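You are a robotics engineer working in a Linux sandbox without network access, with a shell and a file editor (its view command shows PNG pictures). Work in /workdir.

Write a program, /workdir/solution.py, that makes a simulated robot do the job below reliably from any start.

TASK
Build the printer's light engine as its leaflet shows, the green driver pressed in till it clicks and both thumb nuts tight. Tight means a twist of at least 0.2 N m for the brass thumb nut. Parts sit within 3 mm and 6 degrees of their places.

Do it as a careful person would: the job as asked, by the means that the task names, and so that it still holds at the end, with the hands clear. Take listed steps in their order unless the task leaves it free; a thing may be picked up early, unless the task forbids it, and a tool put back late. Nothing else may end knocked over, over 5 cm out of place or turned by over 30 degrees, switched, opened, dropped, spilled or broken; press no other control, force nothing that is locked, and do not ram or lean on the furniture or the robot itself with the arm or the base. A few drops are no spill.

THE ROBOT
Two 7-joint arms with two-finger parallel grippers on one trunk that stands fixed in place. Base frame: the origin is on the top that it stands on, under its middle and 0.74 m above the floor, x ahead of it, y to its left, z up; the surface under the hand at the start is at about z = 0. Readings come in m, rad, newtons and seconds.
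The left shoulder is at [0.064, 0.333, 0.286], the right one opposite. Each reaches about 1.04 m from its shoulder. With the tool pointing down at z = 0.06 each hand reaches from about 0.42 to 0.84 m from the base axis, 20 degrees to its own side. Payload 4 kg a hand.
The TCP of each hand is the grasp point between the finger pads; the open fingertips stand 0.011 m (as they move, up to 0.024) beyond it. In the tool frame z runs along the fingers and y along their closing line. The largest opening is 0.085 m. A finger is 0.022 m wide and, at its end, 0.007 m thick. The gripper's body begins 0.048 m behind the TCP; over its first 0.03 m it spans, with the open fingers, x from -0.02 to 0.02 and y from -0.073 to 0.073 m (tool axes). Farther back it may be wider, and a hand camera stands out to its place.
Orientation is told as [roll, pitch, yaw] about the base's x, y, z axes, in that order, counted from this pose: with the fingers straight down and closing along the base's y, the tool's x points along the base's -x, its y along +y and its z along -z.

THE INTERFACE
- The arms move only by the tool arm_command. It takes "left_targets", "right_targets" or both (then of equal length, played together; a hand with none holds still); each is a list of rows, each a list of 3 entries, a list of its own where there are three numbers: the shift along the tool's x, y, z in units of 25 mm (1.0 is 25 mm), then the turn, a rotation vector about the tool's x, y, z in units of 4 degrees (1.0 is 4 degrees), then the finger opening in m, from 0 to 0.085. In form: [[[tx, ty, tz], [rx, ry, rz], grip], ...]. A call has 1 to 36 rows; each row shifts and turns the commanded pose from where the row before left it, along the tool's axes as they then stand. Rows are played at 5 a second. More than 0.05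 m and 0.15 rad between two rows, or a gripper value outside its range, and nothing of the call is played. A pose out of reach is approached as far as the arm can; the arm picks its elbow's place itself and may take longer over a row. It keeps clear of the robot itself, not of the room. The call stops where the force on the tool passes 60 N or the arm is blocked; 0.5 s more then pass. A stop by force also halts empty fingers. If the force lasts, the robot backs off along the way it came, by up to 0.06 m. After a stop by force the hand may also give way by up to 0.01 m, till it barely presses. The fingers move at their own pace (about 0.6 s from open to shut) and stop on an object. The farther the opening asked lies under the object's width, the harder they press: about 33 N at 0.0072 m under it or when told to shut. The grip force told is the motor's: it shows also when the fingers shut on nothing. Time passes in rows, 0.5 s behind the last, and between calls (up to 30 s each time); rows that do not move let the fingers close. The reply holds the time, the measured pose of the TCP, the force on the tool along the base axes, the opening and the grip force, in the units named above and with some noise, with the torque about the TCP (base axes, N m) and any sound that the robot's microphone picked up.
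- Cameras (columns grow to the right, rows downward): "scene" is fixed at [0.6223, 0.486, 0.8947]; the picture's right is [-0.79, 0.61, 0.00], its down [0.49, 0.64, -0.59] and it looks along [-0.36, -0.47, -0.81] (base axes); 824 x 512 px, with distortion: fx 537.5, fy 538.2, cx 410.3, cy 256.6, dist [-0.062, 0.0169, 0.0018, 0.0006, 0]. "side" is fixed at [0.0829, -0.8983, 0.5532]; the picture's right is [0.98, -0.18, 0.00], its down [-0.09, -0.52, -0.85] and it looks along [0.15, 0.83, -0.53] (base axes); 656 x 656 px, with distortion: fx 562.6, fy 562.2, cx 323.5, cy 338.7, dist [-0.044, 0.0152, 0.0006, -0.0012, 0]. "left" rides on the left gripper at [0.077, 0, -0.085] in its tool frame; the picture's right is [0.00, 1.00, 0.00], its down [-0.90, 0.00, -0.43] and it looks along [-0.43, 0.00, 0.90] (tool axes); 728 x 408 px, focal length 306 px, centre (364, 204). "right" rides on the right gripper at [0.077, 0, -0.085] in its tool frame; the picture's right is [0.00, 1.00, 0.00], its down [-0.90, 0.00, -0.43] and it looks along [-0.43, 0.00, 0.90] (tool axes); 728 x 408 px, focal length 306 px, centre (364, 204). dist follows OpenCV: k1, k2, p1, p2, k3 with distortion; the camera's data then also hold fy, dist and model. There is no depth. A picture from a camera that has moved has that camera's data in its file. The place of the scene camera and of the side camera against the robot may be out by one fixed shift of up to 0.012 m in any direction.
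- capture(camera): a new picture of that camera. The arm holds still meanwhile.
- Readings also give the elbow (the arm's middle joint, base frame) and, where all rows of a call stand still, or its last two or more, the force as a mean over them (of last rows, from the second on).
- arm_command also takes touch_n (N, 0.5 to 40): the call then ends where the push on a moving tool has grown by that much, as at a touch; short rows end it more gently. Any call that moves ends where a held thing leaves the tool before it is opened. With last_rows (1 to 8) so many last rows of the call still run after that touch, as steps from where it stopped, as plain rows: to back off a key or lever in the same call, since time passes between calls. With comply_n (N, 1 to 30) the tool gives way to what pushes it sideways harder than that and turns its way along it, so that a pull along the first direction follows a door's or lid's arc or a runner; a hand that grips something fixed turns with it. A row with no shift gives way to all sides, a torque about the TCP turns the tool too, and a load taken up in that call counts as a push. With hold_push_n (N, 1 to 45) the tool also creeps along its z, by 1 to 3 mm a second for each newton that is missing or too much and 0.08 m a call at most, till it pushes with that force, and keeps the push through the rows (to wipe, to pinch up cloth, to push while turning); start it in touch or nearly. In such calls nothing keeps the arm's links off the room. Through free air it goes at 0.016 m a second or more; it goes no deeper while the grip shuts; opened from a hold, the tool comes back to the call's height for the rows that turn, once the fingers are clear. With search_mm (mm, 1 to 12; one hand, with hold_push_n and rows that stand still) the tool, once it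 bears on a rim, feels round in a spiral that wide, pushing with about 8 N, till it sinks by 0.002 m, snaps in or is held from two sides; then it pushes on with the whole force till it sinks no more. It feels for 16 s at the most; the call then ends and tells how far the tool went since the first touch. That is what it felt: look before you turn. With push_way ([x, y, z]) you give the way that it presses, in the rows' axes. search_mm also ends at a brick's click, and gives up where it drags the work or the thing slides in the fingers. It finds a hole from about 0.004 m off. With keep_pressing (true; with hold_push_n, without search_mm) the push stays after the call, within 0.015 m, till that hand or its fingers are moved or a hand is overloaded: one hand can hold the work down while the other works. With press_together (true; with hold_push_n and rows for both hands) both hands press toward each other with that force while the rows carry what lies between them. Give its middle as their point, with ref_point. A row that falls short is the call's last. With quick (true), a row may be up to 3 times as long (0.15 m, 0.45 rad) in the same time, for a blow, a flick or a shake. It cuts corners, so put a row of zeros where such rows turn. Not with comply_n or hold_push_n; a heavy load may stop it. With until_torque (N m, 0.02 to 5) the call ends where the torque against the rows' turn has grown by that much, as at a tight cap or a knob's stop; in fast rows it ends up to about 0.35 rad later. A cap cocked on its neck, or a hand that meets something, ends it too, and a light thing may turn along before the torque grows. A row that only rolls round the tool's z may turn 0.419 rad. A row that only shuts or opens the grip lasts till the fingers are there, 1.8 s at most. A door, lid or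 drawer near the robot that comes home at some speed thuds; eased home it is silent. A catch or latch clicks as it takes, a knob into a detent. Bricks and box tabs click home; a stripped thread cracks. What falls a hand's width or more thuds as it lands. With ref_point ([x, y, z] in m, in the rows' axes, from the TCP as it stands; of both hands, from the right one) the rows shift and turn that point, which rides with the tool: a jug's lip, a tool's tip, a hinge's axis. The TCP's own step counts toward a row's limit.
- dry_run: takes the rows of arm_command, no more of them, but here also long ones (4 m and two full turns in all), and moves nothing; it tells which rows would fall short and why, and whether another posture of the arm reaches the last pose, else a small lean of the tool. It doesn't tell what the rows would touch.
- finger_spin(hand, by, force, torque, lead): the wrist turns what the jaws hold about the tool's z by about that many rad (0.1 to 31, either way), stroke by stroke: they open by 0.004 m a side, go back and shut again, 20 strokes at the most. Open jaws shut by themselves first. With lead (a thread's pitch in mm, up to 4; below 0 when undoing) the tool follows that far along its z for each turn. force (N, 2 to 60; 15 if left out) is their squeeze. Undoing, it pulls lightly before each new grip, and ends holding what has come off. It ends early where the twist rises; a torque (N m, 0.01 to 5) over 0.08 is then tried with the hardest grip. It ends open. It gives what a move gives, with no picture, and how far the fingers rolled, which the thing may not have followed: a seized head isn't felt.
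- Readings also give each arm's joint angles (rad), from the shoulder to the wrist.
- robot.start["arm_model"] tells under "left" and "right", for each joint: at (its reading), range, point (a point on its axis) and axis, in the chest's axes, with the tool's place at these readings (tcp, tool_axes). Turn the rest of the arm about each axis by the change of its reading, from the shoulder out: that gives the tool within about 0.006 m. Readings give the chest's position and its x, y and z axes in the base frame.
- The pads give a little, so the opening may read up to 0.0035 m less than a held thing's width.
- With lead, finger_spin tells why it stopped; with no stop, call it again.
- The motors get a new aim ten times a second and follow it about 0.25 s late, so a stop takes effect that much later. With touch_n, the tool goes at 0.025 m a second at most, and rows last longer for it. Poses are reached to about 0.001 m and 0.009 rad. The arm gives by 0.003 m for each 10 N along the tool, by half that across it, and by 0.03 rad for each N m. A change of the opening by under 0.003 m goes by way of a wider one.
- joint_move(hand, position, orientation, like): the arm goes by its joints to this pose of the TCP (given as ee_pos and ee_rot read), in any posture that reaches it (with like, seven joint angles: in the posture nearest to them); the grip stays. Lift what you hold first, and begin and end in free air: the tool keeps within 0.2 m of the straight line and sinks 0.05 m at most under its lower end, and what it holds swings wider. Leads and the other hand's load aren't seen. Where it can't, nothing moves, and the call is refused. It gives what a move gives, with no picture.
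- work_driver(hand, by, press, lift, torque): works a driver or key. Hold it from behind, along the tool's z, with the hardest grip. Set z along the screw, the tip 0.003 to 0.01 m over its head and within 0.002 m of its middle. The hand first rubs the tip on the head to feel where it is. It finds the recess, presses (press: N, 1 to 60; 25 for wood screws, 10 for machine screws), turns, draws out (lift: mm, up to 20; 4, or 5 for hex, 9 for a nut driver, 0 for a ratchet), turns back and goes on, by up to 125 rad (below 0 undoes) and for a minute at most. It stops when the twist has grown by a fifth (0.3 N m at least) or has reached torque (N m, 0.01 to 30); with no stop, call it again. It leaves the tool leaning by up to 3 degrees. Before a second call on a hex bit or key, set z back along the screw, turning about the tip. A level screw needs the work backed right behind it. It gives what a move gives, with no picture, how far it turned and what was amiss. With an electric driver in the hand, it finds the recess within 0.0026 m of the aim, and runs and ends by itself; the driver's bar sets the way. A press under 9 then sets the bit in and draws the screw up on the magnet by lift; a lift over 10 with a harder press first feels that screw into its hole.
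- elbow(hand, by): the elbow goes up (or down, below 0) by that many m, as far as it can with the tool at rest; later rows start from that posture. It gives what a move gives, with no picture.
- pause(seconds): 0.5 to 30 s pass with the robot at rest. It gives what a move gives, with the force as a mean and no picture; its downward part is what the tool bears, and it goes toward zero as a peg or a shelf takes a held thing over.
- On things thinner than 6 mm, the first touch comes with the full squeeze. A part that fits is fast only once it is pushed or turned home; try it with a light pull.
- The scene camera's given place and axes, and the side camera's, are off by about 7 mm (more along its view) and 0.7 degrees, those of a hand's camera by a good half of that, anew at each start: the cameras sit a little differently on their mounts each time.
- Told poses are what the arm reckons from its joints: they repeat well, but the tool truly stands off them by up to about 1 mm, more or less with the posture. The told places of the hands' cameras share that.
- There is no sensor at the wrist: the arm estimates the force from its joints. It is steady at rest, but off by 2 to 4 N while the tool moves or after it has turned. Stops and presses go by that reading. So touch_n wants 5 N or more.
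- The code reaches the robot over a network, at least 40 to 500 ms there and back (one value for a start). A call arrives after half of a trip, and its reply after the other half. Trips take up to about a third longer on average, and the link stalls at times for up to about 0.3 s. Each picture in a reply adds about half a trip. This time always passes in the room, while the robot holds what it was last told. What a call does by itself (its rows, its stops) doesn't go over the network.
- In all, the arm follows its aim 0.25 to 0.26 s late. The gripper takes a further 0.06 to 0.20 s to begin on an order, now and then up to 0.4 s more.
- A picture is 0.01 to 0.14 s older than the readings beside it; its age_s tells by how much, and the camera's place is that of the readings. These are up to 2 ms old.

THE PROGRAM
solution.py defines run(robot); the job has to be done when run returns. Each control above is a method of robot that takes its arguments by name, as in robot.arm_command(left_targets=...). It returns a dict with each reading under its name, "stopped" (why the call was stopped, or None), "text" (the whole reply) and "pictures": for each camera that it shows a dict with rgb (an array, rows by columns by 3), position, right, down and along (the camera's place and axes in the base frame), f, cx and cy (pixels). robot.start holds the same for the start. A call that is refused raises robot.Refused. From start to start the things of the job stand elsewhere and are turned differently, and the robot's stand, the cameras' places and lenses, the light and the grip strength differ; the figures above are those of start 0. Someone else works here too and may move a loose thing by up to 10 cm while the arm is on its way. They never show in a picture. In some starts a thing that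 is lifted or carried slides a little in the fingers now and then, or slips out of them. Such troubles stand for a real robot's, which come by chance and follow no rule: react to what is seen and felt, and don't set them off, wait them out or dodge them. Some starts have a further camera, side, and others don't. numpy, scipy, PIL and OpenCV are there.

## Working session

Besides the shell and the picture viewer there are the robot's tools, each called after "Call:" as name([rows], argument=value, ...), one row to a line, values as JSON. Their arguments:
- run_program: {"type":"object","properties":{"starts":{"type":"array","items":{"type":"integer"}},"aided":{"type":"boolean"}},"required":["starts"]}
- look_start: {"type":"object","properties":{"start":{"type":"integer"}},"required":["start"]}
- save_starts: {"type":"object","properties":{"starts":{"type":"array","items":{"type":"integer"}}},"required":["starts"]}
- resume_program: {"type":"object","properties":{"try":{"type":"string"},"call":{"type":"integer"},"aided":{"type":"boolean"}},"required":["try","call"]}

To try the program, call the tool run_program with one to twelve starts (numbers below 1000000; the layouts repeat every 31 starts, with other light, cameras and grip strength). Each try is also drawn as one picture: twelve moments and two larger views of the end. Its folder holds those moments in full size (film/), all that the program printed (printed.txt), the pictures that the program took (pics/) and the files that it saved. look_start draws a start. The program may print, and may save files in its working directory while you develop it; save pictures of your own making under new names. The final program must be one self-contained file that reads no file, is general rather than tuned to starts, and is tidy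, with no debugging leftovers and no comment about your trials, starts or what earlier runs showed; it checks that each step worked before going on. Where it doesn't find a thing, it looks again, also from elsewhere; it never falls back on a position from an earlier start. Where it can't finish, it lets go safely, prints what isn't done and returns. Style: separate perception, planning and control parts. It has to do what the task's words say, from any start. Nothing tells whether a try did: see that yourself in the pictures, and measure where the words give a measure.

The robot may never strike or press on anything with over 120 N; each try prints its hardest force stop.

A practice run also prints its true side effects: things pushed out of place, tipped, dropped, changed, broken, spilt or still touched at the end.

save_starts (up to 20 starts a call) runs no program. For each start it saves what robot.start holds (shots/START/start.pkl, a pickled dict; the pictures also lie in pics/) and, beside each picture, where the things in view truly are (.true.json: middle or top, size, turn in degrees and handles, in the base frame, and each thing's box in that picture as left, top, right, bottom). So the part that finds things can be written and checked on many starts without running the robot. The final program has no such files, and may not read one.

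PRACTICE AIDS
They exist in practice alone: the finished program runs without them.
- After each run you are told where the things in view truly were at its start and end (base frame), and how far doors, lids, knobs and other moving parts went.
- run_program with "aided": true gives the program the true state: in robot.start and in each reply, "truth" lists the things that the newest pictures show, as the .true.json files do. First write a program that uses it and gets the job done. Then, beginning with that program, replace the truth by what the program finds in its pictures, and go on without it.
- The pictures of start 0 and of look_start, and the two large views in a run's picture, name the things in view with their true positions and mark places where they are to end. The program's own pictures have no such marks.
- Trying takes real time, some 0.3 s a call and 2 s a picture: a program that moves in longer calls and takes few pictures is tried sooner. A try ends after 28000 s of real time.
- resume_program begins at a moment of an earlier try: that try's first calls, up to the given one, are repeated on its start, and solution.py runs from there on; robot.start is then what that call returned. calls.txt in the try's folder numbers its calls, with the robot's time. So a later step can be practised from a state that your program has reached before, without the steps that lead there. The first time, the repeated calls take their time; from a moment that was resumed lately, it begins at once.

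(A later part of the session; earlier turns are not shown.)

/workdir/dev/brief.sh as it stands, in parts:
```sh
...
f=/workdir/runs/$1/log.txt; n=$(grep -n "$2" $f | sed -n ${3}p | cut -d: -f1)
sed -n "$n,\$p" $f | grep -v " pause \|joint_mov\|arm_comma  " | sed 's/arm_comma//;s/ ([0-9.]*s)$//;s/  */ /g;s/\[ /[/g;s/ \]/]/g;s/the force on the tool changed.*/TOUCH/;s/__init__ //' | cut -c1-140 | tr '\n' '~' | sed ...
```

```bash
cd /workdir && cat src/44_carry.py src/46_build.py
```

```text
class Carry:
    """Carries out one transfer. While the thing is in the hand, it isn't part of the scene."""

    def __init__(self, crew, transfer):
        self.crew, self.scene, self.transfer = crew, crew.scene, transfer
        self.thing, self.kind, self.grip = transfer.thing, transfer.thing.kind, transfer.grip
        self.arm = crew.use(transfer.hand)
        self.held = None    # the thing's pose in the tool frame
        self.snaps_before = self.arm.snaps

    def approach(self):
        """Goes over the thing and looks. Tells whether the plan still holds."""
        planned = self.thing.place
        self.crew.go_above(planned @ self.transfer.taking.turn @ self.grip.frame)
        self._sight_thing()
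        return distance(self.thing.place, planned) < 8 * MM and angle_between(self.thing.place, planned) < 6 * DEG

    def _sight_thing(self):
        view = self.arm.look()
        if self.thing.fell:
            sighting = way_up(view, self.scene, self.thing)
            if sighting.kind is not self.kind and sighting.sureness > 0.45:
                self.thing.kind, self.thing.place = sighting.kind, sighting.place
                raise Trouble(f"the {self.kind.name} lies another way up")
        found = find_again(view, self.scene, self.thing)
        if found is None:
            self.scene.lose(self.thing)
            raise Trouble(f"the {self.kind.name} isn't where it was")
        self.thing.move_to(found)

    def take(self):
        arm, taking = self.arm, self.transfer.taking
        arm.opening = taking.opening
        arm.move(raised(self.thing.place @ taking.turn @ self.grip.frame, NEAR))
        self._sight_thing()
        tool = self.thing.place @ taking.turn @ self.grip.frame
        if distance(arm.tool, raised(tool, NEAR)) > 5 * MM:
            raise Trouble(f"the {self.kind.name} has moved")
        self._grasp(tool, inverse(self.grip.frame))

    def _grasp(self, tool, held):
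        """Comes down to this pose, shuts the fingers and lifts the thing."""
        self.arm.feel(tool, 5 * MM)
        if distance(self.arm.tool, tool) > 3 * MM:
            raise Blocked(f"the fingers met something on their way down to the {self.kind.name}")
        self.arm.set_fingers(self.grip.width - 8 * MM)
        if not self.arm.holds(self.grip.width):
            self.scene.lose(self.thing)
            raise Trouble(f"the fingers didn't get the {self.kind.name}")
        self.held = held
        self.scene.things.remove(self.thing)
        self.scene.last_poses[self.kind] = self.thing.place
        self.crew.rise(tool)
        self._look()

    def take_back(self, tool, held):
        """Takes the thing out of its seat again, as it was held before."""
        self.arm.move(raised(tool, NEAR))
        self._grasp(raised(tool, MM), held)

    def _look(self, may_swing=True):
        """Finds the thing in the hand anew, and returns the view."""
        if not self.arm.holds(self.grip.width):
            raise Trouble(f"the {self.kind.name} slipped out of the fingers")
        view = self.arm.look()
        self.held = find_held(view, self.kind, self.held, may_swing)
        return view

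    def _has_swung(self, goal):
        """Whether the thing has turned in the fingers by more than the hand can make up for at this goal."""
        swing = angle_between(self.held, inverse(self.grip.frame))
        strain = self.crew.room(self.arm.hand).strain(goal @ inverse(self.held), self.grip.width, from_above=False)
        return swing > (20 if np.isfinite(strain) else 8) * DEG

    def _check_hold(self, goal):
        if self._has_swung(goal):
            raise Trouble(f"the {self.kind.name} has turned in the fingers")

    def _bring_over(self, goal, purpose):
        """Carries the thing to above the goal, and tells which way round it is to go there."""
        stance = putting_stance(self.crew.room(self.arm.hand), self.kind, self.grip, goal, purpose)
        if stance.turn is None:
            raise Trouble(f"the hand can't bring the {self.kind.name} {purpose}")
        if purpose == TO_SEAT:
            self._check_hold(goal @ stance.turn)
        self.crew.go_above(goal @ stance.turn @ self.grip.frame, moved_balls(self.held, outline_balls(self.kind)))
        return stance.turn

    def _sight_sink(self):
        """Finds the thing in the hand and the heat sink in one picture."""
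        view = self._look()
        return self.crew.sight_sink(view, [(self.kind.shape, view.tool @ self.held)])

    def _height_over(self, goal):
        return (inverse(goal) @ self.arm.tool @ self.held)[2, 3]

    def _line_up(self, seat):
        """Brings the thing to just over its seat, by sight, and returns its goal."""
        goal = self.scene.sink.place @ seat
        for spare in (4 * MM, 0, 0, 0):
            self._check_hold(goal)
            self.arm.move(raised(goal, self.kind.hover + spare) @ inverse(self.held))
            goal = self._sight_sink() @ seat
            miss = inverse(goal) @ self.arm.tool @ self.held
            if np.hypot(*miss[:2, 3]) > 0.015:
                raise Trouble("the heat sink has moved")
            if np.hypot(*miss[:2, 3]) < 0.4 * MM and abs(heading(miss)) * self.kind.shape.radius < 0.4 * MM:
                break
        return goal

    def insert(self, seat):
        """Brings the thing into its seat, and keeps hold of it."""
        for _ in range(3):
            planned = self.scene.sink.place
            turned = seat @ self._bring_over(planned @ seat, TO_SEAT)
            if distance(self._sight_sink() @ seat, planned @ seat) < 8 * MM:
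                break
        deep_enough = self.kind.proud + 2.5 * MM
        for attempt in range(3):
            goal = self._line_up(turned)
            tool = goal @ inverse(self.held)
            self.arm.feel(raised(tool, self.kind.proud - 4 * MM), by_way_of=[raised(tool, self.kind.hover - MM)])
            if attempt and self._height_over(goal) > deep_enough:
                self.arm.press(10, 4, search_mm=3)
            self._look(may_swing=False)
            if self._height_over(goal) < deep_enough:
                return
        raise Blocked(f"the {self.kind.name} doesn't go into its seat")

    def click_in(self):
        for force in (20, 28):
            self.arm.press(force, 11)
            if self.arm.snaps > self.snaps_before:
                return
        raise Trouble(f"the {self.kind.name} didn't click")

    def hand_over(self, seat=None):
        """Makes the thing part of the scene again: in this seat, or else on the table."""
        self.thing.place = flattened(self.arm.tool @ self.held) if seat is None else self.scene.sink.place @ seat
        self.thing.seat, self.thing.fell, self.thing.leans = seat, bool(self.kind.righted), False
        self.held = None
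        self.scene.things.append(self.thing)

    def leave(self):
        """Opens the fingers and goes up. Returns a view taken on the way."""
        tool = self.arm.tool
        self.arm.set_fingers(self.grip.width + LEAVE_SLACK)
        self.arm.move(raised(tool, NEAR), 0.01)
        view = self.arm.look()
        self.crew.rise(tool)
        return view

    def _lower(self, goal):
        self.arm.move(raised(goal, NEAR) @ inverse(self.held))
        self._look()
        self.arm.move(raised(goal, 0.008) @ inverse(self.held))
        self.arm.feel(raised(goal, -2 * MM) @ inverse(self.held))

    def _tip_back(self, goal):
        """Sets the low end of a thing that has swung on the table, and lowers the rest about that."""
        tool, points = goal @ self.grip.frame, self.kind.shape.points
        swung, tips = tool @ self.held, apply(tool, (0, 0, fingertip(self.grip.width)))
        low = points[apply(swung, points)[:, 2].argmin()]
        lever = apply(inverse(swung), tips) - low
        way = [twist(apply(goal @ twist(low, share * turn_of(inverse(goal) @ swung)), lever) - tips) @ tool
               for share in np.linspace(1, 0, 4)]
        self.arm.move(raised(way[0], 0.01))
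        self.arm.feel(way[-1], 8 * MM, by_way_of=way[:-1])
        self.held = inverse(self.arm.tool) @ goal

    def set_down(self, spot, purpose):
        goal = spot @ self._bring_over(spot, purpose)
        self._look()
        if self._has_swung(goal):
            self._tip_back(goal)
        else:
            self._lower(goal)
        if purpose == UPRIGHT:
            self.thing.kind, self.held = self.kind.righted, self.held @ self.kind.lying
        self.hand_over()
        self.leave()


class Nuts:
    """Screws the thumb nuts down their studs."""

    THREAD = 40                     # how far a nut turns till it is tight, in rad
    RUN_ON = 33                     # and how far it goes on before the other one does
    TWISTS = (0.33, 0.27, 0.23, 0.205)    # in N m; a nut gets the highest that the fingers give without slipping

    def __init__(self, crew):
        self.crew, self.scene = crew, crew.scene
        self.turned = collections.Counter()

    def _height(self, nut):
        return NUT.proud * max(1 - self.turned[nut] / self.THREAD, 0)

    def _turn(self, nut, home, angle, torque):
        """Turns the nut stroke by stroke, and tells whether it has come tight.

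        Home is the pose at which a stroke begins once the nut is down.
        """
        arm = self.crew.arm
        stroke = max(free_stroke(self.crew.room(arm.hand, nut), home)[0], 0.4)
        for _ in range(int(angle / stroke) + 1):
            if angle_between(arm.tool, home) > 0.1:
                arm.roll_back(raised(home, self._height(nut)))
            rolled, tight = arm.spin(stroke, torque)
            self.turned[nut] += rolled
            nut.seat = pose(*nut.seat[:2, 3], NUT.seats[0][2, 3] + self._height(nut))
            nut.place = self.scene.sink.place @ nut.seat
            if tight:
                return True
        return False

    def run_on(self, nut):
        """Starts the nut that the hand has just set on its stud."""
        self._turn(nut, raised(self.crew.arm.tool, -NUT.proud), self.RUN_ON, self.TWISTS[-1])

    def _get_round(self, nut, hand, grip):
        """Brings the open fingers down round the nut, and returns the tool's pose."""
        arm, planned = self.crew.use(hand), nut.place
        self.crew.go_above(planned @ grip)
        self.crew.sight_sink(arm.look())
        if distance(nut.place, planned) > 8 * MM:
            raise Trouble("the heat sink has moved")
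        arm.opening = grips(NUT)[0].width + PICK_SLACK
        arm.move(raised(nut.place @ grip, 0.02))
        place, agreed = find_near(arm.look(), NUT, nut.place, self.scene.solids(nut), 3 * MM)
        if agreed < 0.2:
            raise Trouble("the thumb nut isn't to be seen on its stud")
        tool = twist(place[:3, 3] - nut.place[:3, 3]) @ nut.place @ grip
        arm.feel(tool, 5 * MM)
        if distance(arm.tool, tool) > 3 * MM:
            raise Blocked("the fingers didn't get round the thumb nut")
        return tool

    def tighten(self, nut, hand, stance):
        if stance.turn is None:
            raise Trouble("no hand can get at the thumb nut")
        home = raised(self._get_round(nut, hand, stance.turn @ grips(NUT)[0].frame), -self._height(nut))
        tight = any(self._turn(nut, home, max(self.THREAD + 4 - self.turned[nut], 2), torque)
                    for torque in self.TWISTS)
        self.crew.rise(self.crew.arm.tool)
        if not tight:
            raise Trouble("the thumb nut hasn't come tight")


class Builder:
    """Goes through the leaflet's steps."""

    def __init__(self, robot):
        self.start = robot.start
        self.scene = Scene(robot.start)
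        self.crew = Crew(robot, self.scene)
        self.nuts = Nuts(self.crew)
        self.failed = []
        self.to_tighten = [NUT.seats[index] for index in (1, 0, 1)]
        self.sought_at = None    # how many things were known after the last search

    def to_place(self):
        return [(kind, seat) for kind in STEPS for seat in kind.seats if self.scene.in_seat(kind, seat) is None]

    def build(self):
        patience = collections.defaultdict(lambda: 24)
        while self.to_tighten:
            step = len(self.to_place()), len(self.to_tighten)
            patience[step] -= 1
            if patience[step] < 0:
                raise Stuck("a step failed again and again")
            try:
                self.go_on()
            except Trouble as trouble:
                print(f"Trouble: {trouble}.")
                patience[step] -= 4 * isinstance(trouble, Blocked)
                self.let_go()

    def go_on(self):
        if not self.scene.things:
            self.crew.survey(self.start)
        kind, seat = next(iter(self.to_place()), (None, None))
        self.find_missing(kind)
        if kind:
            self.place(kind, seat)
        else:
            self.tighten()

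    def let_go(self):
        """Opens the working hand and takes it up out of the way."""
        with contextlib.suppress(Trouble):
            self.crew.arm.set_fingers(max(self.crew.arm.opening, self.crew.arm.width + LEAVE_SLACK))
            self.crew.back_off()

    def planner(self):
        return Planner(self.scene, functools.partial(self.crew.room, once_parked=True),
                       self.crew.arm.hand, self.failed)

    def find_missing(self, kind):
        """Looks for things that have gone missing, and looks again if the next step needs them."""
        def needed():
            return SINK if self.scene.lacking(SINK) else None if self.scene.loose(kind) else kind

        lost = any(map(self.scene.lacking, STEPS)) and len(self.scene.things) != self.sought_at
        for attempt in range(2):
            if needed() or (lost and not attempt):
                self.crew.search()
                self.sought_at = len(self.scene.things)
        if needed():
            raise Stuck(f"a {needed().name} is nowhere to be seen")

    def place(self, kind, seat):
        """Brings a part into the seat, or one step nearer to that."""
        transfer = self.planner().toward(self.scene.loose(kind), self.scene.sink.place @ seat)
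        if transfer.hand is None:
            self.doubt(kind)
            return
        carry = Carry(self.crew, transfer)
        try:
            if not carry.approach():
                return
            carry.take()
            if transfer.purpose == TO_SEAT:
                self.mount(carry, seat)
            else:
                carry.set_down(transfer.goal, transfer.purpose)
        except Trouble:
            self.break_off(carry)
            raise

    def doubt(self, kind):
        """No hand can bring a part of this kind. Those that have fallen may have been seen wrongly."""
        fallen = [thing for thing in self.scene.loose(kind)
                  if (thing.fell or thing.leans) and not self.scene.times_disproved(thing)]
        if not fallen:
            raise Stuck(f"no hand can bring a {kind.name} to its place")
        for thing in fallen:
            self.scene.lose(thing)

    def break_off(self, carry):
        """Ends a transfer that has failed. A thing that is still in the hand is set down."""
        self.failed.append(carry.transfer)
        if carry.held is None:
            return
        if carry.arm.holds(carry.grip.width):
            self.crew.back_off()
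            carry.set_down(self.planner().resting_spot(carry.transfer), ASIDE)
        else:
            self.scene.slips[carry.kind.part] = carry.arm.tool

    def mount(self, carry, seat, second_try=False):
        """Puts the part that is held into the seat. If it doesn't look right there, it's set in anew."""
        carry.insert(seat)
        if carry.kind is DRIVER:
            carry.click_in()
        hold = carry.arm.tool, carry.held
        carry.hand_over(seat)
        if carry.kind is NUT:
            self.nuts.run_on(carry.thing)
        view = carry.leave()
        if not is_seated(view, self.scene, carry.thing, self.crew.sight_sink(view) @ carry.thing.seat):
            print(f"The {carry.kind.name} went in, but doesn't look seated.")
            if not (second_try or carry.kind.proud):
                carry.take_back(*hold)
                self.mount(carry, seat, second_try=True)

    def tighten(self):
        nut = self.scene.in_seat(NUT, self.to_tighten[0])
        self.nuts.tighten(nut, *self.planner().tightening(nut))
        del self.to_tighten[0]


def run(robot):
    builder = Builder(robot)
    try:
        builder.build()
        print("The light engine is built.")
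    except (Stuck, Trouble) as reason:
        builder.let_go()
        left = collections.Counter(kind.name for kind, _ in builder.to_place())
        print(f"Giving up: {reason}. Not done:",
              "".join(f"{count} x {name} to put in place; " for name, count in left.items())
              + "the thumb nuts to tighten.")
```

```bash
cd /workdir && cat dev/x13.py; ls runs | tail -12
```

```text
_CAP = 1500
def _flips(robot):
    b = Builder(robot); b.crew.survey(b.start); S = b.scene
    wu, cm = _G['way_up'], _G['colour_match']; _G['way_up'] = lambda v, s, t: t; _G['colour_match'] = lambda *a: 1
    def until(t, kind):
        for _ in range(6):
            if t.kind is kind or t not in S.things: return
            tr = b.planner().toward([t], np.eye(4))
            if tr.hand is None: return
            c = Carry(b.crew, tr)
            try:
                if c.approach(): c.take(); c.set_down(tr.goal, tr.purpose)
            except Trouble as e: print('setup:', e); b.break_off(c); b.let_go()
    bars = sorted(S.of(BAR), key=lambda t: -t.place[0, 3]); holder = max(S.of(HOLDER), key=lambda t: -abs(t.place[1, 3]))
    for t, end, edge in ((bars[0], BAR_ON_END, None), (bars[1], BAR_ON_END, FALLEN[8]), (holder, HOLDER_ON_END, FALLEN[11])):
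        k = t.kind; t.kind = dataclasses.replace(FALLEN[9], name=k.name, shape=k.shape, top=k.top, righted=end, patches=k.patches, holds=[(a, k.holds[0][1], 2, 0) for a in (0, 180)])
        until(t, end)
        if t.kind is not end: print('setup failed'); t.kind = k; continue
        if edge:
            t.kind = dataclasses.replace(end, holds=[(a, edge.holds[0][1], 60, 0) for a in (90, 270)], righted=edge, lying=inverse(edge.lying)); until(t, edge)
        else: until(t, k)
    _G['way_up'], _G['colour_match'] = wu, cm
    b.crew.arm.look(); print('SET', [(t['name'], t['tilt']) for t in _S['truth'] if t['tilt'] > 5]); _log('    SETUP DONE !!!!!')
    for t in bars + [holder]:
        if t in S.things: S.things.remove(t); S.last_poses[t.kind.part] = t.place
    b.failed.clear(); S.settle()
    for _ in range(30):
        if len(S.seated) == 4: break
        try: b.go_on()
        except Trouble as e: print(e); b.let_go()
    b.crew.arm.look(); print('END', [(t['name'], t['tilt']) for t in _S['truth'] if t['name'][-3:] in ('bar', 'der')])
_EXP['all'] = _flips
026_start125
026_start129
026_start136
026_start142
027_start126
027_start128
027_start135
027_start139
028_start126
028_start131
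028_start139
028_start141
```

```bash
cd /workdir && for r in 126 139 131 141; do echo == $r; cat runs/028_start$r/printed.txt | cut -c1-200 | uniq -c | tail -22; done; cat src/40_arm.py src/42_crew.py
```

```text
== 126
      3 setup: the fingers met something on their way down to the lamp bar
      2 setup: the lamp bar has moved
      1 SET [('lamp bar', 90), ('lens holder', 90)]
      1 the hand stopped on its way (stopped in row 7 (left hand): the held thing left the tool; the commanded pose is now the measured one)
      1 the lens holder lies another way up
      1 the lens holder isn't where it was
      1 f._swing(joints)
      1     ~~~~~~~~~~~^^^^^^^^
      1   File "solution.py", line 1696, in _swing
      1     stopped = self._note(self.robot.joint_move(hand=self.hand, position=aim[:3, 3].tolist(),
      1                          ~~~~~~~~~~~~~~~~~~~~~^^^^^^^^^^^^^^^^^^^^^^^^^^^^^^^^^^^^^^^^^^^^^^
      1                                                orientation=angles.tolist(), like=joints.tolist()))["stopped"]
      1                                                ^^^^^^^^^^^^^^^^^^^^^^^^^^^^^^^^^^^^^^^^^^^^^^^^^^
      1   File "solution.py", line 2279, in g
      1     if _S['t'] > _CAP or time.time() - _T0 > 2.3 * _CAP: raise RuntimeError('cap')
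      1                                                          ^^^^^^^^^^^^^^^^^^^^^^^^^
      1 RuntimeError: cap
      1 
      1 calls 598 sim 1524.3 real 2103 cpu 744
== 139
      1 setup: the lamp bar has moved
      3 setup: the fingers met something on their way down to the lamp bar
      1 SET [('lens holder', 90), ('lamp bar', 90)]
      1 the fingers didn't get the lens holder
      1 the fingers met something on their way down to the lens holder
      1 the lens holder isn't where it was
      1 f._swing(joints)
      1     ~~~~~~~~~~~^^^^^^^^
      1   File "solution.py", line 1696, in _swing
      1     stopped = self._note(self.robot.joint_move(hand=self.hand, position=aim[:3, 3].tolist(),
      1                          ~~~~~~~~~~~~~~~~~~~~~^^^^^^^^^^^^^^^^^^^^^^^^^^^^^^^^^^^^^^^^^^^^^^
      1                                                orientation=angles.tolist(), like=joints.tolist()))["stopped"]
      1                                                ^^^^^^^^^^^^^^^^^^^^^^^^^^^^^^^^^^^^^^^^^^^^^^^^^^
      1   File "solution.py", line 2279, in g
      1     if _S['t'] > _CAP or time.time() - _T0 > 2.3 * _CAP: raise RuntimeError('cap')
      1                                                          ^^^^^^^^^^^^^^^^^^^^^^^^^
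      1 RuntimeError: cap
      1 
      1 calls 602 sim 1509.3 real 1873 cpu 484
== 131
      2 setup: the lamp bar has moved
      1 setup: the lamp bar isn't where it was
      1 setup failed
      6 setup: the fingers met something on their way down to the lens holder
      1 SET [('lens holder', 90)]
      1 END [('lamp bar', 0), ('lens holder', 180), ('lamp bar', 0), ('lens holder', 0)]
      1 calls 369 sim 782.3 real 935 cpu 155
== 141
      1 setup: the lens holder isn't where it was
      1 setup failed
      1 SET [('lamp bar', 180), ('lens holder', 11)]
      1 the lamp bar isn't where it was
      2 the fingers didn't get the lamp bar
      1 lf.room(self.arm.hand).above(tool)), load)
      1     ~~~~~~~~~~~^^^^^^^^^^^^^^^^^^^^^^^^^^^^^^^^^^^^^^^^^^^^^^^^^^^^^^^^^^^^^^^^^^^^
      1   File "solution.py", line 1792, in travel
      1     arm.follow(route)
      1     ~~~~~~~~~~^^^^^^^
      1   File "solution.py", line 1689, in follow
      1     self._call(self.robot.pause, seconds=0.5)
      1     ~~~~~~~~~~^^^^^^^^^^^^^^^^^^^^^^^^^^^^^^^
      1   File "solution.py", line 1672, in _call
      1     return self._note(control(**arguments))
      1                       ~~~~~~~^^^^^^^^^^^^^
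      1   File "solution.py", line 2279, in g
      1     if _S['t'] > _CAP or time.time() - _T0 > 2.3 * _CAP: raise RuntimeError('cap')
      1                                                          ^^^^^^^^^^^^^^^^^^^^^^^^^
      1 RuntimeError: cap
      1 
      1 calls 496 sim 1531.4 real 1942 cpu 647


# =============================================================================
# CONTROL
# =============================================================================

class Trouble(Exception):
    """A step did not work."""


class Blocked(Trouble):
    """The hand or its load met something on its way down."""


class Stuck(Exception):
    """The job can't be finished."""


class Arm:
    """One arm with its gripper and camera."""

    def __init__(self, robot, hand):
        self.robot, self.hand = robot, hand
        self.chain, self.camera = Chain(robot.start, hand), Camera(robot.start, hand)
        self.opening = 0.085
        self.snaps = 0
        self.tool = self.joints = self.width = None
        self._note(robot.start)

    def _note(self, reply):
        self.tool = told_tool(reply, self.hand)
        self.joints = np.array(reply[self.hand + "_joint angles"])
        self.width = reply[self.hand + "_grip_width"]
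        self.snaps += "snap" in reply["text"]
        return reply

    def _call(self, control, **arguments):
        try:
            return self._note(control(**arguments))
        except self.robot.Refused as refusal:
            raise Trouble(f"the robot refused a move ({refusal})") from refusal

    def view(self, reply):
        return View(self.camera, reply["pictures"][self.hand], self.width)

    def look(self):
        view = self.view(self.robot.capture(camera=self.hand))
        self.tool = view.tool
        return view

    def follow(self, route):
        """Goes through the postures, and comes to rest."""
        for posture in route:
            for joints in joint_steps(self.joints, posture, 1.1):
                self._swing(joints)
        self._call(self.robot.pause, seconds=0.5)

    def _swing(self, joints):
        """Goes to the posture by the joints or, where that is refused, the same way by rows."""
        aim = self.chain.tool(joints)
        angles = Rotation.from_matrix((aim @ TOOL_DOWN)[:3, :3]).as_euler("xyz")
        try:
            stopped = self._note(self.robot.joint_move(hand=self.hand, position=aim[:3, 3].tolist(),
                                                       orientation=angles.tolist(), like=joints.tolist()))["stopped"]
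        except self.robot.Refused:
            for between in joint_steps(self.joints, joints, 0.2):
                self.move(self.chain.tool(between))
        else:
            if stopped:
                raise Trouble(f"the arm stopped on its way ({stopped})")

    def _rows(self, start, goal, step):
        """The rows of a straight way."""
        change = inverse(start) @ goal
        shift, turn = change[:3, 3].round(7), turn_of(change).round(7)
        turn_step = 0.14 if shift.any() or turn[:2].any() else 0.4
        count = min(int(max(np.linalg.norm(shift) / step, np.linalg.norm(turn) / turn_step)) + 1, 24)
        return [[(apply(twist(turn=-turn * i / count), shift) / count / 0.025).tolist(),
                 (turn / count / (4 * DEG)).tolist(), self.opening] for i in range(count)]

    def _play(self, way, step, **options):
        """Plays the rows that lead through these poses."""
        rows = [row for start, goal in zip([self.tool] + way, way) for row in self._rows(start, goal, step)]
        return self._call(self.robot.arm_command, **{self.hand + "_targets": rows}, **options)

    def move(self, goal, step=0.02, by_way_of=()):
        """Goes straight through free air."""
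        for way in ([*by_way_of, goal, goal], [goal, goal]):
            stopped = self._play(way, step)["stopped"]
            if stopped:
                raise Trouble(f"the hand stopped on its way ({stopped})")
            if distance(self.tool, goal) < 8 * MM:
                return
        raise Trouble("the hand doesn't reach where it has to")

    def roll_back(self, goal):
        self.move(goal, by_way_of=[self.tool @ pose(yaw=heading(inverse(self.tool) @ goal))])

    def feel(self, goal, step=2 * MM, by_way_of=()):
        """Goes slowly toward the goal, and stops at a touch."""
        self._play([*by_way_of, goal], step, touch_n=10)

    def press(self, force, rows, **options):
        """Presses straight down."""
        down = (-self.tool[2, :3]).tolist()
        self._play([self.tool] * rows, MM, hold_push_n=force, push_way=down, **options)

    def set_fingers(self, opening):
        self.opening = float(np.clip(opening, 0, 0.085))
        self._play([self.tool], MM)

    def holds(self, width):
        """Whether the fingers are shut on something this wide."""
        return self.opening < width and self.width > MM and abs(self.width - width) < 4 * MM

    def spin(self, angle, torque):
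        """Screws the nut between the fingers on. Tells how far they rolled and whether it's tight."""
        reply = self._call(self.robot.finger_spin, hand=self.hand, by=angle, force=15, torque=torque, lead=1)
        self.opening = self.width
        tight = "torque asked for" in (reply["stopped"] or "")
        if reply["stopped"] and not tight:
            raise Trouble(f"the nut didn't turn ({reply['stopped']})")
        return reply["fingers rolled"], tight


class Crew:
    """The two arms. One works at a time, while the other is parked."""

    def __init__(self, robot, scene):
        self.scene = scene
        self.arms = {hand: Arm(robot, hand) for hand in HANDS}
        self.arm = self.arms["left"]
        self.parked = set()
        self.sink_missed = 0

    def _other(self, hand):
        return self.arms[HANDS[hand == HANDS[0]]]

    def room(self, hand, *left_out, once_parked=False):
        other = self._other(hand)
        joints = parking(other.joints) if once_parked and other not in self.parked else other.joints
        return Room(self.arms[hand].chain, self.scene.terrain, self.scene.solids(*left_out),
                    arm_balls(other.chain, joints))

    def use(self, hand):
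        """Makes this hand the working one."""
        other = self._other(hand)
        if other not in self.parked:
            self.arm = other
            self.travel(parking(other.joints))
        self.arm, self.parked = self.arms[hand], {other}
        return self.arm

    def travel(self, joints, load=None):
        arm = self.arm
        route = None if joints is None else self.room(arm.hand).route(arm.joints, joints, round(arm.width, 3), load)
        if route is None:
            raise Trouble("no way is clear for the arm")
        arm.follow(route)

    def go_above(self, tool, load=None):
        self.travel(self.arm.chain.posture(self.room(self.arm.hand).above(tool)), load)

    def rise(self, tool):
        """Goes up to the pose above this one, first of all straight up."""
        above = self.room(self.arm.hand).above(tool)
        if distance(above, raised(tool, LIFT)) > MM:
            self.arm.move(raised(tool, NEAR))
        self.arm.move(above)

    def back_off(self):
        """Goes gently up from wherever the working hand is, as far as it easily reaches."""
        tool = self.arm.tool
        for height in np.arange(0.2 - tool[2, 3], 0, -0.02):
            if height < 0.06 or self.arm.chain.posture(raised(tool, height)) is not None:
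                return self.arm.feel(raised(tool, height), 0.01)

    def sight_sink(self, view, load=()):
        """The heat sink's pose as this view shows it. The scene takes it over."""
        found = find_again(view, self.scene, self.scene.sink, load)
        self.sink_missed = self.sink_missed + 1 if found is None else 0
        if self.sink_missed > 1:
            self.scene.lose(self.scene.sink)
        if found is None:
            raise Trouble("the heat sink isn't where it was")
        self.scene.move_sink(flattened(found))
        return found

    def _views_at(self, postures, least_gap):
        """Takes a picture in each of these postures, as far as the working hand can get there."""
        for joints in postures:
            room, opening = self.room(self.arm.hand), round(self.arm.width, 3)
            roomy = min(room.gaps(joints, opening, hand_balls(opening)[0])) > least_gap
            route = roomy and room.route(self.arm.joints, joints, opening)
            if route:
                with contextlib.suppress(Trouble):
                    self.arm.follow(route)
                yield self.arm.look()

    def _views_from(self, table):
        for hand in sorted(HANDS, key=lambda hand: hand != self.arm.hand):
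            yield from self._views_at(lookouts(self.use(hand).chain, table), 0.02)

    def survey(self, start):
        """Finds the things of the job, and calibrates the cameras on the way."""
        survey = Survey(self.scene)
        open_views = [arm.view(start) for arm in self.arms.values()]
        for view in open_views:
            find_pads(view)
            survey.add(view)
        for table in (LOOKOUTS, FURTHER_LOOKOUTS):
            for view in self._views_from(table):
                survey.add(view)
            survey.calibrate(open_views)
            if survey.is_sure():
                break
        survey.conclude()

    def search(self):
        """Looks for what the scene lacks, first from where the hand is, then from elsewhere."""
        survey = Survey(self.scene, after_mishap=True)
        self.arm.set_fingers(0.085)
        if not survey.add_till_sure(itertools.chain([self.arm.look()], self._views_from(LOOKOUTS))):
            if any(self._inspect(kind) for kind in STEPS if self.scene.lacking(kind)):
                return
            survey.add_till_sure(self._views_from(FURTHER_LOOKOUTS))
        survey.conclude()

    def _inspect(self, kind):
        """Looks closely where a part may have fallen on other things. Tells whether it was found."""
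        for spot in self.scene.landing_spots(kind):
            postures = {hand: close_lookouts(self.room(hand, once_parked=True), spot) for hand in HANDS}
            arm = self.use(max(HANDS, key=lambda hand: len(postures[hand]) + 0.5 * (hand == self.arm.hand)))
            views = list(self._views_at(postures[arm.hand], 0))
            thing = find_leaning(views, self.scene, kind, spot) if len(views) > 1 else None
            if thing:
                self.scene.things.append(thing)
                self.scene.settle()
                return True
        return False
```

```bash
cd /workdir && cat dev/wrap.py | head -120; grep -n "Blocked\|met something" runs/028_start131/log.txt | head
```

```text
# ---- dev logging ----
import pickle, time, traceback, sys
np.set_printoptions(precision=3, suppress=True, linewidth=250)
_LOG = open('log.txt', 'w', buffering=1); _REC = open('rec.pkl', 'wb'); _S = dict(n=0, t=0, b=None, c=None, truth=[])
_CAP = 1750; _T0 = time.time(); _EXP = {}
def _six(T): return np.r_[T[:3, 3] / MM, turn_of(T) / DEG].round(1)
def _log(*a): print(*a, file=_LOG)
def _rec(*a): pickle.dump(a, _REC); _REC.flush()
def _kn(k): return k.name + (str(FALLEN.index(k)) if k in FALLEN else '')
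def _state():
    b, c = _S['b'], _S['c']
    return dict(things=[(_kn(t.kind), t.place, t.seat) for t in b.scene.things], cams={h: (a.camera.error, a.camera.offset) for h, a in b.crew.arms.items()},
                held=None if c is None or c.held is None else (_kn(c.kind), c.held))
class _Spy:
    def __init__(s, r): s._r = r; s.start = r.start; s.Refused = r.Refused
    def __getattr__(s, name):
        f = getattr(s._r, name)
        def g(**k):
            h = k.get('hand') or k.get('camera') or ('left' if 'left_targets' in k else 'right' if 'right_targets' in k else _S['b'].crew.arm.hand)
            if _S['t'] > _CAP or time.time() - _T0 > 2.3 * _CAP: raise RuntimeError('cap')
            try: r = f(**k)
            except s.Refused as e: _log('REFUSED', name, e); raise
            _S['n'] += 1
            if name == 'capture':
                _S['truth'] = r.get('truth', [])
                _rec('look', _S['n'], h, _S['b'].crew.arms[h].width if h in HANDS else 0, {a: b for a, b in r['pictures'][h].items() if a != 'rgb'}, _state(), _S['truth']); _log(_S['n'], 'look', h)
            elif name != 'dry_run':
                _S['t'] = r['time_s']
                ex = [l for l in r['text'].split('\n') if not l.startswith(('left_', 'right_', 'time_s', 'chest', 'stopped')) and 'joints allow' not in l]
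                _log(_S['n'], r['time_s'], h[0], name[:9], ','.join(a[:5] for a in k if a in ('touch_n', 'hold_push_n', 'search_mm')), (np.array(r[h + '_ee_pos']) / MM).round(1), 'F', r[h + '_ft_force'], 'w', r[h + '_grip_width'], 'g', r[h + '_grasp_force'],
                     *(['q', np.round(r[h + '_joint angles'], 2)] if name in ('pause', 'finger_spin') else []), (r['stopped'] or '')[:110], ex or '')
            return r
        return g
def _spy(owner, name, show):
    f = owner[name] if isinstance(owner, dict) else getattr(owner, name)
    def g(*a, **k):
        t = time.process_time(); r = f(*a, **k)
        try: m = show(r, *a, **k)
        except Exception as e: m = 'spy error %r' % e
        if m is not None: _log('   ', name, m, '(%.1fs)' % (time.process_time() - t))
        return r
    if isinstance(owner, dict): owner[name] = g
    else: setattr(owner, name, g)
def _true(kind, P):
    key = kind.name.split()[-1]
    T = [t for t in _S['truth'] if key == t['name'].split()[-1] or key == 'driver' and key in t['name']]
    if not T: return ''
    t = min(T, key=lambda t: np.linalg.norm(t['centre'] - P[:3, 3])); c = apply(P, (0, 0, t['size'][2] / 2))
    return 'TRUE d%s yaw%.0f tilt%s' % (((t['centre'] - c) / MM).round(1), 0 if kind.round else wrap(t['yaw'] - heading(P) / DEG, 180), t['tilt'])
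_G = globals()
_spy(_G, 'find_near', lambda r, v, k, P, *a: '%s %s a%.2f c%.2f %s' % (k.name, _six(inverse(P) @ r[0]), r[1], colour_match(v, k, r[0], a[0]), _true(k, r[0])))
_spy(_G, 'find_again', lambda r, v, s, t, *a: 'NONE' if r is None else 'MOVED %s' % _six(inverse(t.place) @ r) if distance(r, t.place) > .008 else None)
_spy(_G, 'find_held', lambda r, v, k, h, *a: '%s a%.2f %s' % (_six(r @ _S['c'].grip.frame), agreement([(v, k.shape, v.tool @ r, [])]), _true(k, v.tool @ r)))
def _seated(r, v, s, t, g):
    P, a = fit([v], t.kind.shape, g, [2 * MM] * 3 + [.03, .03, 0 if t.kind.round else .03], s.solids(t)); return '%s %s %s a%.2f %s' % (t.kind.name, r, _six(inverse(g) @ P), a, _true(t.kind, g))
_spy(_G, 'is_seated', _seated)
_spy(_G, 'find_leaning', lambda r, V, s, k, spot: '%s n%d ' % (spot, len(V)) + ('NOTHING' if r is None else '%s %s tilt%.0f a%.2f %s' % (_kn(r.kind), _six(r.place), tilt(r.place) / DEG, agreement([(v, r.kind.shape, r.place, s.solids()) for v in V]), _true(r.kind, r.place))))
_spy(Planner, 'toward', lambda r, *a: 'NO PLAN' if r.hand is None else '===== %s %s cost %.1f lean %.0f w%.0f op%.0f %s from %s' % (_kn(r.thing.kind), r.hand, r.cost, r.grip.lean / DEG, r.grip.width / MM, r.taking.opening / MM, r.purpose.split()[-1], _six(r.thing.place)))
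_spy(Carry, '__init__', lambda r, c, *a: _S.update(c=c))
_spy(Builder, '__init__', lambda r, b, *a: _S.update(b=b))
_spy(Carry, '_height_over', lambda r, c, g: _six(inverse(g) @ c.arm.tool @ c.held))
for _m in ('survey', 'search'): _spy(Crew, _m, lambda r, c, *a, **k: (_rec('survey', _S['n'], c.scene.terrain.height, _state()), len(c.scene.things))[1])
_spy(Survey, 'is_sure', lambda r, s: '%s %s' % (r, [(_kn(t.kind).split()[-1], len(g), round(float(s.weight(g)), 2)) for t, g in s.groups()]))
_spy(Trouble, '__init__', lambda r, e, *a: '!!!!! %s' % (a,))
_run = run
def run(robot):
    t = time.time(); _rec('start', robot.start)
    try: _EXP.get(tuple(np.round(robot.start['left_ee_pos'], 3)), _EXP.get('all', _run))(_Spy(robot))
    except Exception: print(traceback.format_exc()[-700:]); _log(traceback.format_exc())
    print('calls', _S['n'], 'sim', _S['t'], 'real %.0f cpu %.0f' % (time.time() - t, time.process_time()))
233:    __init__ !!!!! ('the fingers met something on their way down to the lens holder',) (0.0s)
245:    __init__ !!!!! ('the fingers met something on their way down to the lens holder',) (0.0s)
257:    __init__ !!!!! ('the fingers met something on their way down to the lens holder',) (0.0s)
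269:    __init__ !!!!! ('the fingers met something on their way down to the lens holder',) (0.0s)
281:    __init__ !!!!! ('the fingers met something on their way down to the lens holder',) (0.0s)
293:    __init__ !!!!! ('the fingers met something on their way down to the lens holder',) (0.0s)
```

```bash
cd /workdir && sed -n 200,246p runs/028_start131/log.txt | grep -v " pause \|joint_mov" | sed 's/arm_comma//;s/ ([0-9.]*s)$//;s/  */ /g;s/\[ /[/g;s/ \]/]/g;s/the force on the tool changed.*/TOUCH/' | cut -c1-150; cat src/34_plan.py
```

```text
154 look left
 find_near lens holder [-1.3 0. 0.7 0. 0. -0.1] a0.77 c1.00 TRUE d[0.8 0.9 -0.7] yaw-0 tilt0
155 368.6 l [353.8 368.4 66.5] F [1.0, -0.7, 1.6] w 0.0475 g 0.0 
156 look left
 find_near lens holder [0.2 -0.6 1. 0. 0. 0.1] a0.84 c1.00 TRUE d[0.3 0.6 -1.] yaw-0 tilt0
157 371.1 l touch [353.8 368.8 27.] F [-2.1, 0.0, -0.6] w 0.0475 g 0.1 
158 372.9 l [353.5 368.5 27.] F [-2.3, 0.0, -0.1] w 0.036 g 35.0 
159 374.9 l [354.4 368.1 142.6] F [-0.5, -1.1, -2.6] w 0.036 g 35.4 
160 look left
 find_held [0.6 -0.1 -1.2 -0. -0.2 0.] a0.85 TRUE d[1. 0.8 -0.5] yaw0 tilt1
163 look left
 find_held [1. -0.1 -1.4 -0. -0.5 0.] a0.87 TRUE d[0.9 -0. -1.2] yaw-58 tilt90
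164 387.7 l [394.5 396.3 123.6] F [-0.1, 0.7, -2.2] w 0.036 g 35.0 
165 look left
 find_held [0.9 -0.1 -1.4 -0.1 -0.4 0.] a0.89 TRUE d[0.5 0.1 -1.3] yaw-69 tilt90
166 389.2 l [394.4 396.5 91.2] F [1.4, -0.6, -2.2] w 0.036 g 34.6 
167 390.8 l touch [394.2 396.7 84.6] F [-0.9, 0.3, 5.8] w 0.036 g 35.0 
168 392.3 l [394.1 396.7 84.5] F [-1.3, 0.0, 0.8] w 0.042 g 0.0 
169 394.1 l [393.5 396.2 122.2] F [0.6, 1.0, -2.0] w 0.042 g 0.0 
170 look left
171 396.0 l [394.5 397.4 199.] F [-1.3, 1.3, -1.0] w 0.042 g 0.1 
 toward ===== lens holder left cost 9.0 lean 0 w10 op21 spot from [380.5 380.2 0. -0. -0. -129.9]
175 look left
 find_near lens holder [-0.3 -0.6 0.1 0. 0. 0.4] a0.94 c1.00 TRUE d[0.8 0.2 65.9] yaw-1 tilt90
176 410.2 l [380.5 380.8 124.] F [-0.9, 1.9, 2.6] w 0.0208 g 0.0 
177 look left
 find_near lens holder [0.4 0. 0.1 0. 0. 0.] a0.91 c1.00 TRUE d[1. 0.6 65.9] yaw-1 tilt90
178 412.7 l touch [380.6 381. 93.8] F [-1.4, -1.6, -0.3] w 0.0208 g 0.1 stopped in row 8 (left hand): TOUCH
 __init__ !!!!! ('the fingers met something on their way down to the lens holder',)
179 413.8 l [380.6 381. 93.8] F [-0.9, -1.8, -0.9] w 0.0267 g 0.0 
180 418.7 l touch [380.1 380.7 200.4] F [0.5, 1.3, -1.8] w 0.0267 g 0.1 
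 toward ===== lens holder left cost 9.6 lean 12 w10 op21 spot from [380. 380.4 0. -0. -0. -129.4]
183 look left
 find_near lens holder [-0.2 0.4 0. 0. 0. -0.1] a0.92 c1.00 TRUE d[0.6 0.7 66.] yaw-0 tilt90
184 437.7 l [384.7 376.9 125.9] F [-2.3, 0.3, 1.7] w 0.0208 g 0.1 
185 look left
 find_near lens holder [0.1 0.2 0.2 0. 0. -0.] a0.89 c1.00 TRUE d[0.5 0.9 65.8] yaw-0 tilt90
186 440.5 l touch [385.3 377.9 95.5] F [2.1, 0.4, 0.9] w 0.0208 g 0.1 stopped in row 9 (left hand): TOUCH
 __init__ !!!!! ('the fingers met something on their way down to the lens holder',)
187 441.8 l [384.9 376.9 95.5] F [2.0, 0.9, 2.1] w 0.0267 g 0.1 


TO_SEAT, ASIDE, UPRIGHT = "into its seat", "to a handier spot", "back on its feet"


@dataclasses.dataclass(eq=False)
class Grip:
    frame: np.ndarray    # the tool's pose in the part's frame
    width: float
    lean: float
    cost: float


@dataclasses.dataclass
class Stance:
    """How a hand stands to a thing, or to the place that the thing goes to."""

    cost: float
    turn: np.ndarray = None    # from that pose to the pose that the thing has in the grip
    opening: float = None


@dataclasses.dataclass
class Transfer:
    """One hand takes a thing to a goal."""

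    cost: float
    hand: str = None
    thing: Thing = None
    grip: Grip = None
    taking: Stance = None
    goal: np.ndarray = None
    purpose: str = None


def cheaper(*options):
    return min(options, key=lambda option: option.cost)


@functools.lru_cache(maxsize=None)
def grips(kind):
    """The grips on this kind of part, the plainest first."""
    found = []
    leans = [0, 12, -12, 24, -24, 34, -34, 44] + ([-40, -46, 50, 56, 62] if kind.righted else [])
    for rank, (turn, width, tip, offset) in enumerate(kind.holds):
        for lean in np.array(leans) * DEG:
            ends = pose(offset * MM, 0, tip * MM + 0.011 * abs(np.sin(lean)), turn * DEG)
            cost = 1.5 * (rank > 0) + (lean / 0.2) ** 2 * (1.4 if lean < 0 else 1)
            found.append(Grip(ends @ leaning(lean) @ pose(z=-fingertip(width * MM)), width * MM, lean,
                              cost / 4 if kind.righted else cost))
    return sorted(found, key=lambda grip: grip.cost)


def serves(grip, kind, purpose):
    """Whether a grip can serve this purpose at all."""
    if purpose == UPRIGHT:
        return (inverse(kind.lying) @ grip.frame)[2, 2] < -0.45
    return not (kind is NUT and purpose == TO_SEAT and grip.lean)


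def alike_turns(kind):
    return turns_round(1 if kind.righted and not kind.round else kind.sides)


def free_stroke(room, tool):
    """How far the hand can screw a nut on from this pose in one stroke, and how tight that is."""
    stroke, strain = 0, 0
    for angle in np.arange(0.4, 2.9, 0.4):
        here = room.strain(tool @ pose(yaw=angle), 0.04, from_above=False)
        if here > (8 if stroke > 0.6 else 30):
            break
        stroke, strain = angle - 0.2, max(strain, here)
    return stroke, strain / 2 + (2.6 / stroke if stroke > 0.5 else np.inf)


def wrist_cost(room, tool):
    joints = room.chain.posture(tool)
    return 0.5 if joints is None else 0.05 * joints[6] ** 2


def taking_stance(room, kind, grip, place):
    """The best way to take a thing. If need be the fingers come down askew and turn it as they shut."""
    best = Stance(np.inf)
    between = pose(apply(grip.frame, (0, 0, fingertip(grip.width)))[0])
    for skew in np.array([0, 20, -20, 38, -38] if kind.shape.radius > 1.8 * grip.width else [0]) * DEG:
        opening = round((grip.width + 0.022 * abs(np.sin(skew))) / np.cos(skew) + PICK_SLACK, 4)
        for alike in alike_turns(kind):
            turn = alike @ between @ pose(yaw=skew) @ inverse(between)
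            tool = place @ turn @ grip.frame
            cost = 25 * abs(skew) + (tool[2, 1] / 0.15) ** 2 + 8 * tilt(place) * (1 + tool[2, 2])
            if skew and room.gap_to_things(moved_balls(place @ turn, outline_balls(kind))) < 2 * MM:
                cost += 25
            if cost < best.cost:
                cost += room.strain(tool, opening)
                best = cheaper(best, Stance(cost + wrist_cost(room, tool), turn, opening))
    return best


def putting_stance(room, kind, grip, place, purpose):
    best, opening = Stance(np.inf), grip.width + LEAVE_SLACK
    screwing = kind is NUT and purpose == TO_SEAT
    turns = [turn @ inverse(kind.lying) for turn in turns_round(18)] if purpose == UPRIGHT else alike_turns(kind)
    for turn in turns:
        tool = place @ turn @ grip.frame
        cost = room.strain(tool, opening)
        if screwing and cost < best.cost:
            cost += free_stroke(room, tool)[1]
        if purpose == UPRIGHT and cost < best.cost:
            outline = moved_balls(place @ turn, outline_balls(kind))
            cost += 30 * (min(room.gap_to_things(outline), *room.terrain.distance(outline)) < 0.015)
        best = cheaper(best, Stance(cost + wrist_cost(room, tool @ pose(yaw=1.3 * screwing)), turn, opening))
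    return best


def outline_balls(kind):
    return np.pad(kind.shape.points[::9], ((0, 0), (0, 1)))


class Planner:
    """Chooses the hand, the grip and the turns for the next step, given each hand's room."""

    DETOUR = 6

    def __init__(self, scene, rooms, busy_hand, failed):
        self.scene, self.rooms, self.busy_hand, self.failed = scene, rooms, busy_hand, failed
        self.known = {}

    def _once(self, method, hand, thing, grip, place, *more):
        key = method, hand, thing, grip, place.tobytes(), more
            self.known[key] = method(self.rooms(hand, thing), thing.kind, grip, place, *more)

    def _transfer(self, thing, source, goals, purpose, limit):
        """The best transfer, or one of infinite cost where none costs less than the limit."""
        best = Transfer(np.inf)
        for grip, hand in itertools.product(grips(thing.kind), HANDS):
            cost = grip.cost * (1 if purpose == TO_SEAT else 0.5) + 0.5 * (hand != self.busy_hand)
            cost += 3 * sum((one.thing, one.hand, one.grip) == (thing, hand, grip) for one in self.failed) ** 2
            if cost >= limit or not serves(grip, thing.kind, purpose):
                continue
            taking = self._once(taking_stance, hand, thing, grip, source)
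            for rank, goal in enumerate(goals):
                total = cost + taking.cost + 0.3 * rank
                if total < limit:
                    total += self._once(putting_stance, hand, thing, grip, goal, purpose).cost
                if total < limit:
                    best, limit = Transfer(total, hand, thing, grip, taking, goal, purpose), total
        return best

    def _first_leg(self, things, goals, purpose):
        """The next transfer that brings one of the things to a goal, if need be by way of the table."""
        best = Transfer(np.inf)
        for thing in things:
            best = cheaper(best, self._transfer(thing, thing.place, goals, purpose, best.cost))
        limit = best.cost - self.DETOUR
        for thing in things if limit > 1 else ():
            for spot in itertools.islice(self._free_spots(thing), 16 if thing.kind.round else 48):
                second = self._transfer(thing, spot, goals, purpose, limit)
                first = self._transfer(thing, thing.place, [spot], ASIDE, max(0, min(limit, 1e3) - second.cost))
                if first.cost + second.cost < limit:
                    best = dataclasses.replace(first, cost=first.cost + second.cost + self.DETOUR)
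                    limit = first.cost + second.cost - 0.5
        return best

    def toward(self, things, seat):
        """The next transfer on the way of one of the things to the seat.

        Those that lie on other things go first, then those that stand.
        """
        things = [thing for thing in things if thing.leans] or things
        best = self._first_leg([thing for thing in things if not thing.kind.righted], [seat], TO_SEAT)
        for thing in things:
            if best.hand is None and thing.kind.righted:
                step = 5 if thing.kind.round else 40
                spots = list(itertools.islice(self._free_spots(thing), 0, 12 * step, step))
                best = self._first_leg([thing], spots, UPRIGHT)
        return best

    def resting_spot(self, transfer):
        """Where the hand best sets its thing down again, if the transfer can't be finished."""
        def cost(spot):
            away = distance(spot, thing.place)
            return putting_stance(room, thing.kind, transfer.grip, spot, ASIDE).cost + 5 * away + 30 * (away < 0.1)

        thing, room = transfer.thing, self.rooms(transfer.hand)
        return min([flattened(thing.place), *itertools.islice(self._free_spots(thing), 0, 75, 3)], key=cost)

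    def tightening(self, nut):
        """The hand and the stance for screwing on a nut that sits on its stud."""
        stances = {hand: putting_stance(self.rooms(hand, nut), NUT, grips(NUT)[0], nut.place, TO_SEAT)
                   for hand in HANDS}
        hand = min(HANDS, key=lambda hand: stances[hand].cost + (hand != self.busy_hand))
        return hand, stances[hand]

    def _free_spots(self, thing):
        """Poses on bare table with room round them, the handiest first."""
        terrain, others = self.scene.terrain, self.scene.solids(thing)
        middle = (np.mean([one.place[:2, 3] for one in [thing] + self.scene.of(SINK)], axis=0) + (0.4, 0)) / 2
        cells = terrain.grid[::4, ::4][terrain.height[::4, ::4] == 0]
        cells = cells[ROBOT_FEET.distance(np.pad(cells, ((0, 0), (0, 1)))) > 0.06 + thing.kind.shape.radius]
        for one in self.failed:
            cells = cells[np.linalg.norm(cells - one.goal[:2, 3], axis=1) > 0.05]
        outline = thing.kind.shape.points[::5] * (1, 1, 0)
        for x, y in cells[np.argsort(np.linalg.norm(cells - middle, axis=1))]:
            for yaw in (0,) if thing.kind.round else np.arange(8 if thing.kind.righted else 4) * np.pi / 4:
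                ground = apply(pose(x, y, 0, yaw), outline)
                if (terrain.distance(ground).min() > 0.04
                        and all(shape.distance(apply(inverse(place), ground)).min() > 0.025
                                for shape, place in others if distance(place, pose(x, y)) < 0.3)
                        and not overlaps(thing.kind, pose(x, y, 0, yaw), others)):
                    yield pose(x, y, 0, yaw)
```

```bash
cd /workdir && for r in 139; do grep -n "!!!!!\|=====" runs/028_start$r/log.txt | sed 's/ ([0-9.]*s)$//;s/  */ /g;s/\[ /[/g;s/ \]/]/g' | cut -c1-140; done
```

```text
31: toward ===== lamp bar left cost 5.8 lean -34 w32 op43 feet from [250.3 415.6 0. 0. 0. 70.5]
64: toward ===== lamp bar7 left cost 10.5 lean 0 w32 op43 spot from [460.5 -140.6 0. 0. 0. 5.]
73: __init__ !!!!! ('the lamp bar has moved',)
76: toward ===== lamp bar7 left cost 3.5 lean 50 w32 op43 feet from [462.1 -140.1 0. 0. 0. 171.1]
82: toward ===== lamp bar7 left cost 3.5 lean 50 w32 op43 feet from [461.2 -140.9 0. 0. 0. 178.3]
87: toward ===== lamp bar7 left cost 3.5 lean 50 w32 op43 feet from [460.7 -140.7 0. -0. -0. -175.1]
113: toward ===== lamp bar left cost 3.5 lean -34 w32 op43 feet from [93.8 548. 0. 0. 0. 72.2]
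147: toward ===== lamp bar left cost 9.3 lean 0 w9 op20 spot from [500.1 499.1 0. 0. 0. -60.2]
157: __init__ !!!!! ('the fingers met something on their way down to the lamp bar',)
160: toward ===== lamp bar left cost 10.1 lean -12 w9 op20 spot from [503.9 500.5 0. 0. 0. -61.2]
169: __init__ !!!!! ('the fingers met something on their way down to the lamp bar',)
172: toward ===== lamp bar left cost 9.7 lean 12 w9 op20 spot from [504.9 500.5 0. 0. 0. -59.6]
181: __init__ !!!!! ('the fingers met something on their way down to the lamp bar',)
184: toward ===== lamp bar left cost 9.8 lean -24 w9 op20 spot from [502.2 499.6 0. 0. 0. -61.]
212: toward ===== lamp bar left cost 3.0 lean -34 w9 op20 feet from [419.9 -100.8 0. 0. 0. 90.]
219: toward ===== lamp bar left cost 3.0 lean -34 w9 op20 feet from [409.1 -100.7 0. 0. 0. 90.5]
245: toward ===== lens holder left cost 19.7 lean 34 w36 op47 feet from [410.4 202.4 0. 0. 0. 88.]
276: toward ===== lens holder left cost 4.7 lean -34 w10 op21 feet from [380.1 -139.9 0. 0. 0. -70.1]
305: SETUP DONE !!!!!
337: toward ===== lamp bar right cost 1.0 lean 0 w32 op43 seat from [501.1 -99.4 0. 0. 0. 49.9]
383: toward ===== lamp bar8 right cost 7.9 lean 0 w9 op20 spot from [540.3 -180.5 0. 0. 0. 15.4]
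411: toward ===== lamp bar8 right cost 1.5 lean 34 w9 op20 feet from [460.5 -99.9 0. 0. 0. 135.1]
438: toward ===== lamp bar7 left cost 4.2 lean -40 w32 op43 feet from [379.7 -60.5 0. -0. -0. -159.9]
468: toward ===== lamp bar right cost 1.1 lean 0 w32 op43 seat from [501.5 -139.8 0. 0. 0. 30.2]
505: toward ===== lens holder left cost 0.8 lean 0 w36 op47 seat from [423.7 571.1 0. 0. 0. 42.]
554: toward ===== lens holder11 left cost 1.5 lean 34 w10 op21 feet from [501.1 -340.8 0. 0. 0. 159.7]
582: toward ===== lens holder10 left cost 9.8 lean 0 w36 op47 spot from [499.7 -141.1 0. 0. 0. 60.1]
594: __init__ !!!!! ("the fingers didn't get the lens holder",)
698: toward ===== lens holder11 left cost 16.1 lean -24 w10 op21 spot from [250. 813.7 0. 0. 0. 0.7]
708: toward ===== lens holder11 left cost 10.2 lean 34 w10 op21 feet from [245.1 814.7 0. 0. 0. 179.8]
717: __init__ !!!!! ('the fingers met something on their way down to the lens holder',)
720: toward ===== lens holder11 left cost 12.1 lean -34 w10 op21 feet from [243.8 814.4 0. 0. 0. 179.8]
729: __init__ !!!!! ("the lens holder isn't where it was",)
```

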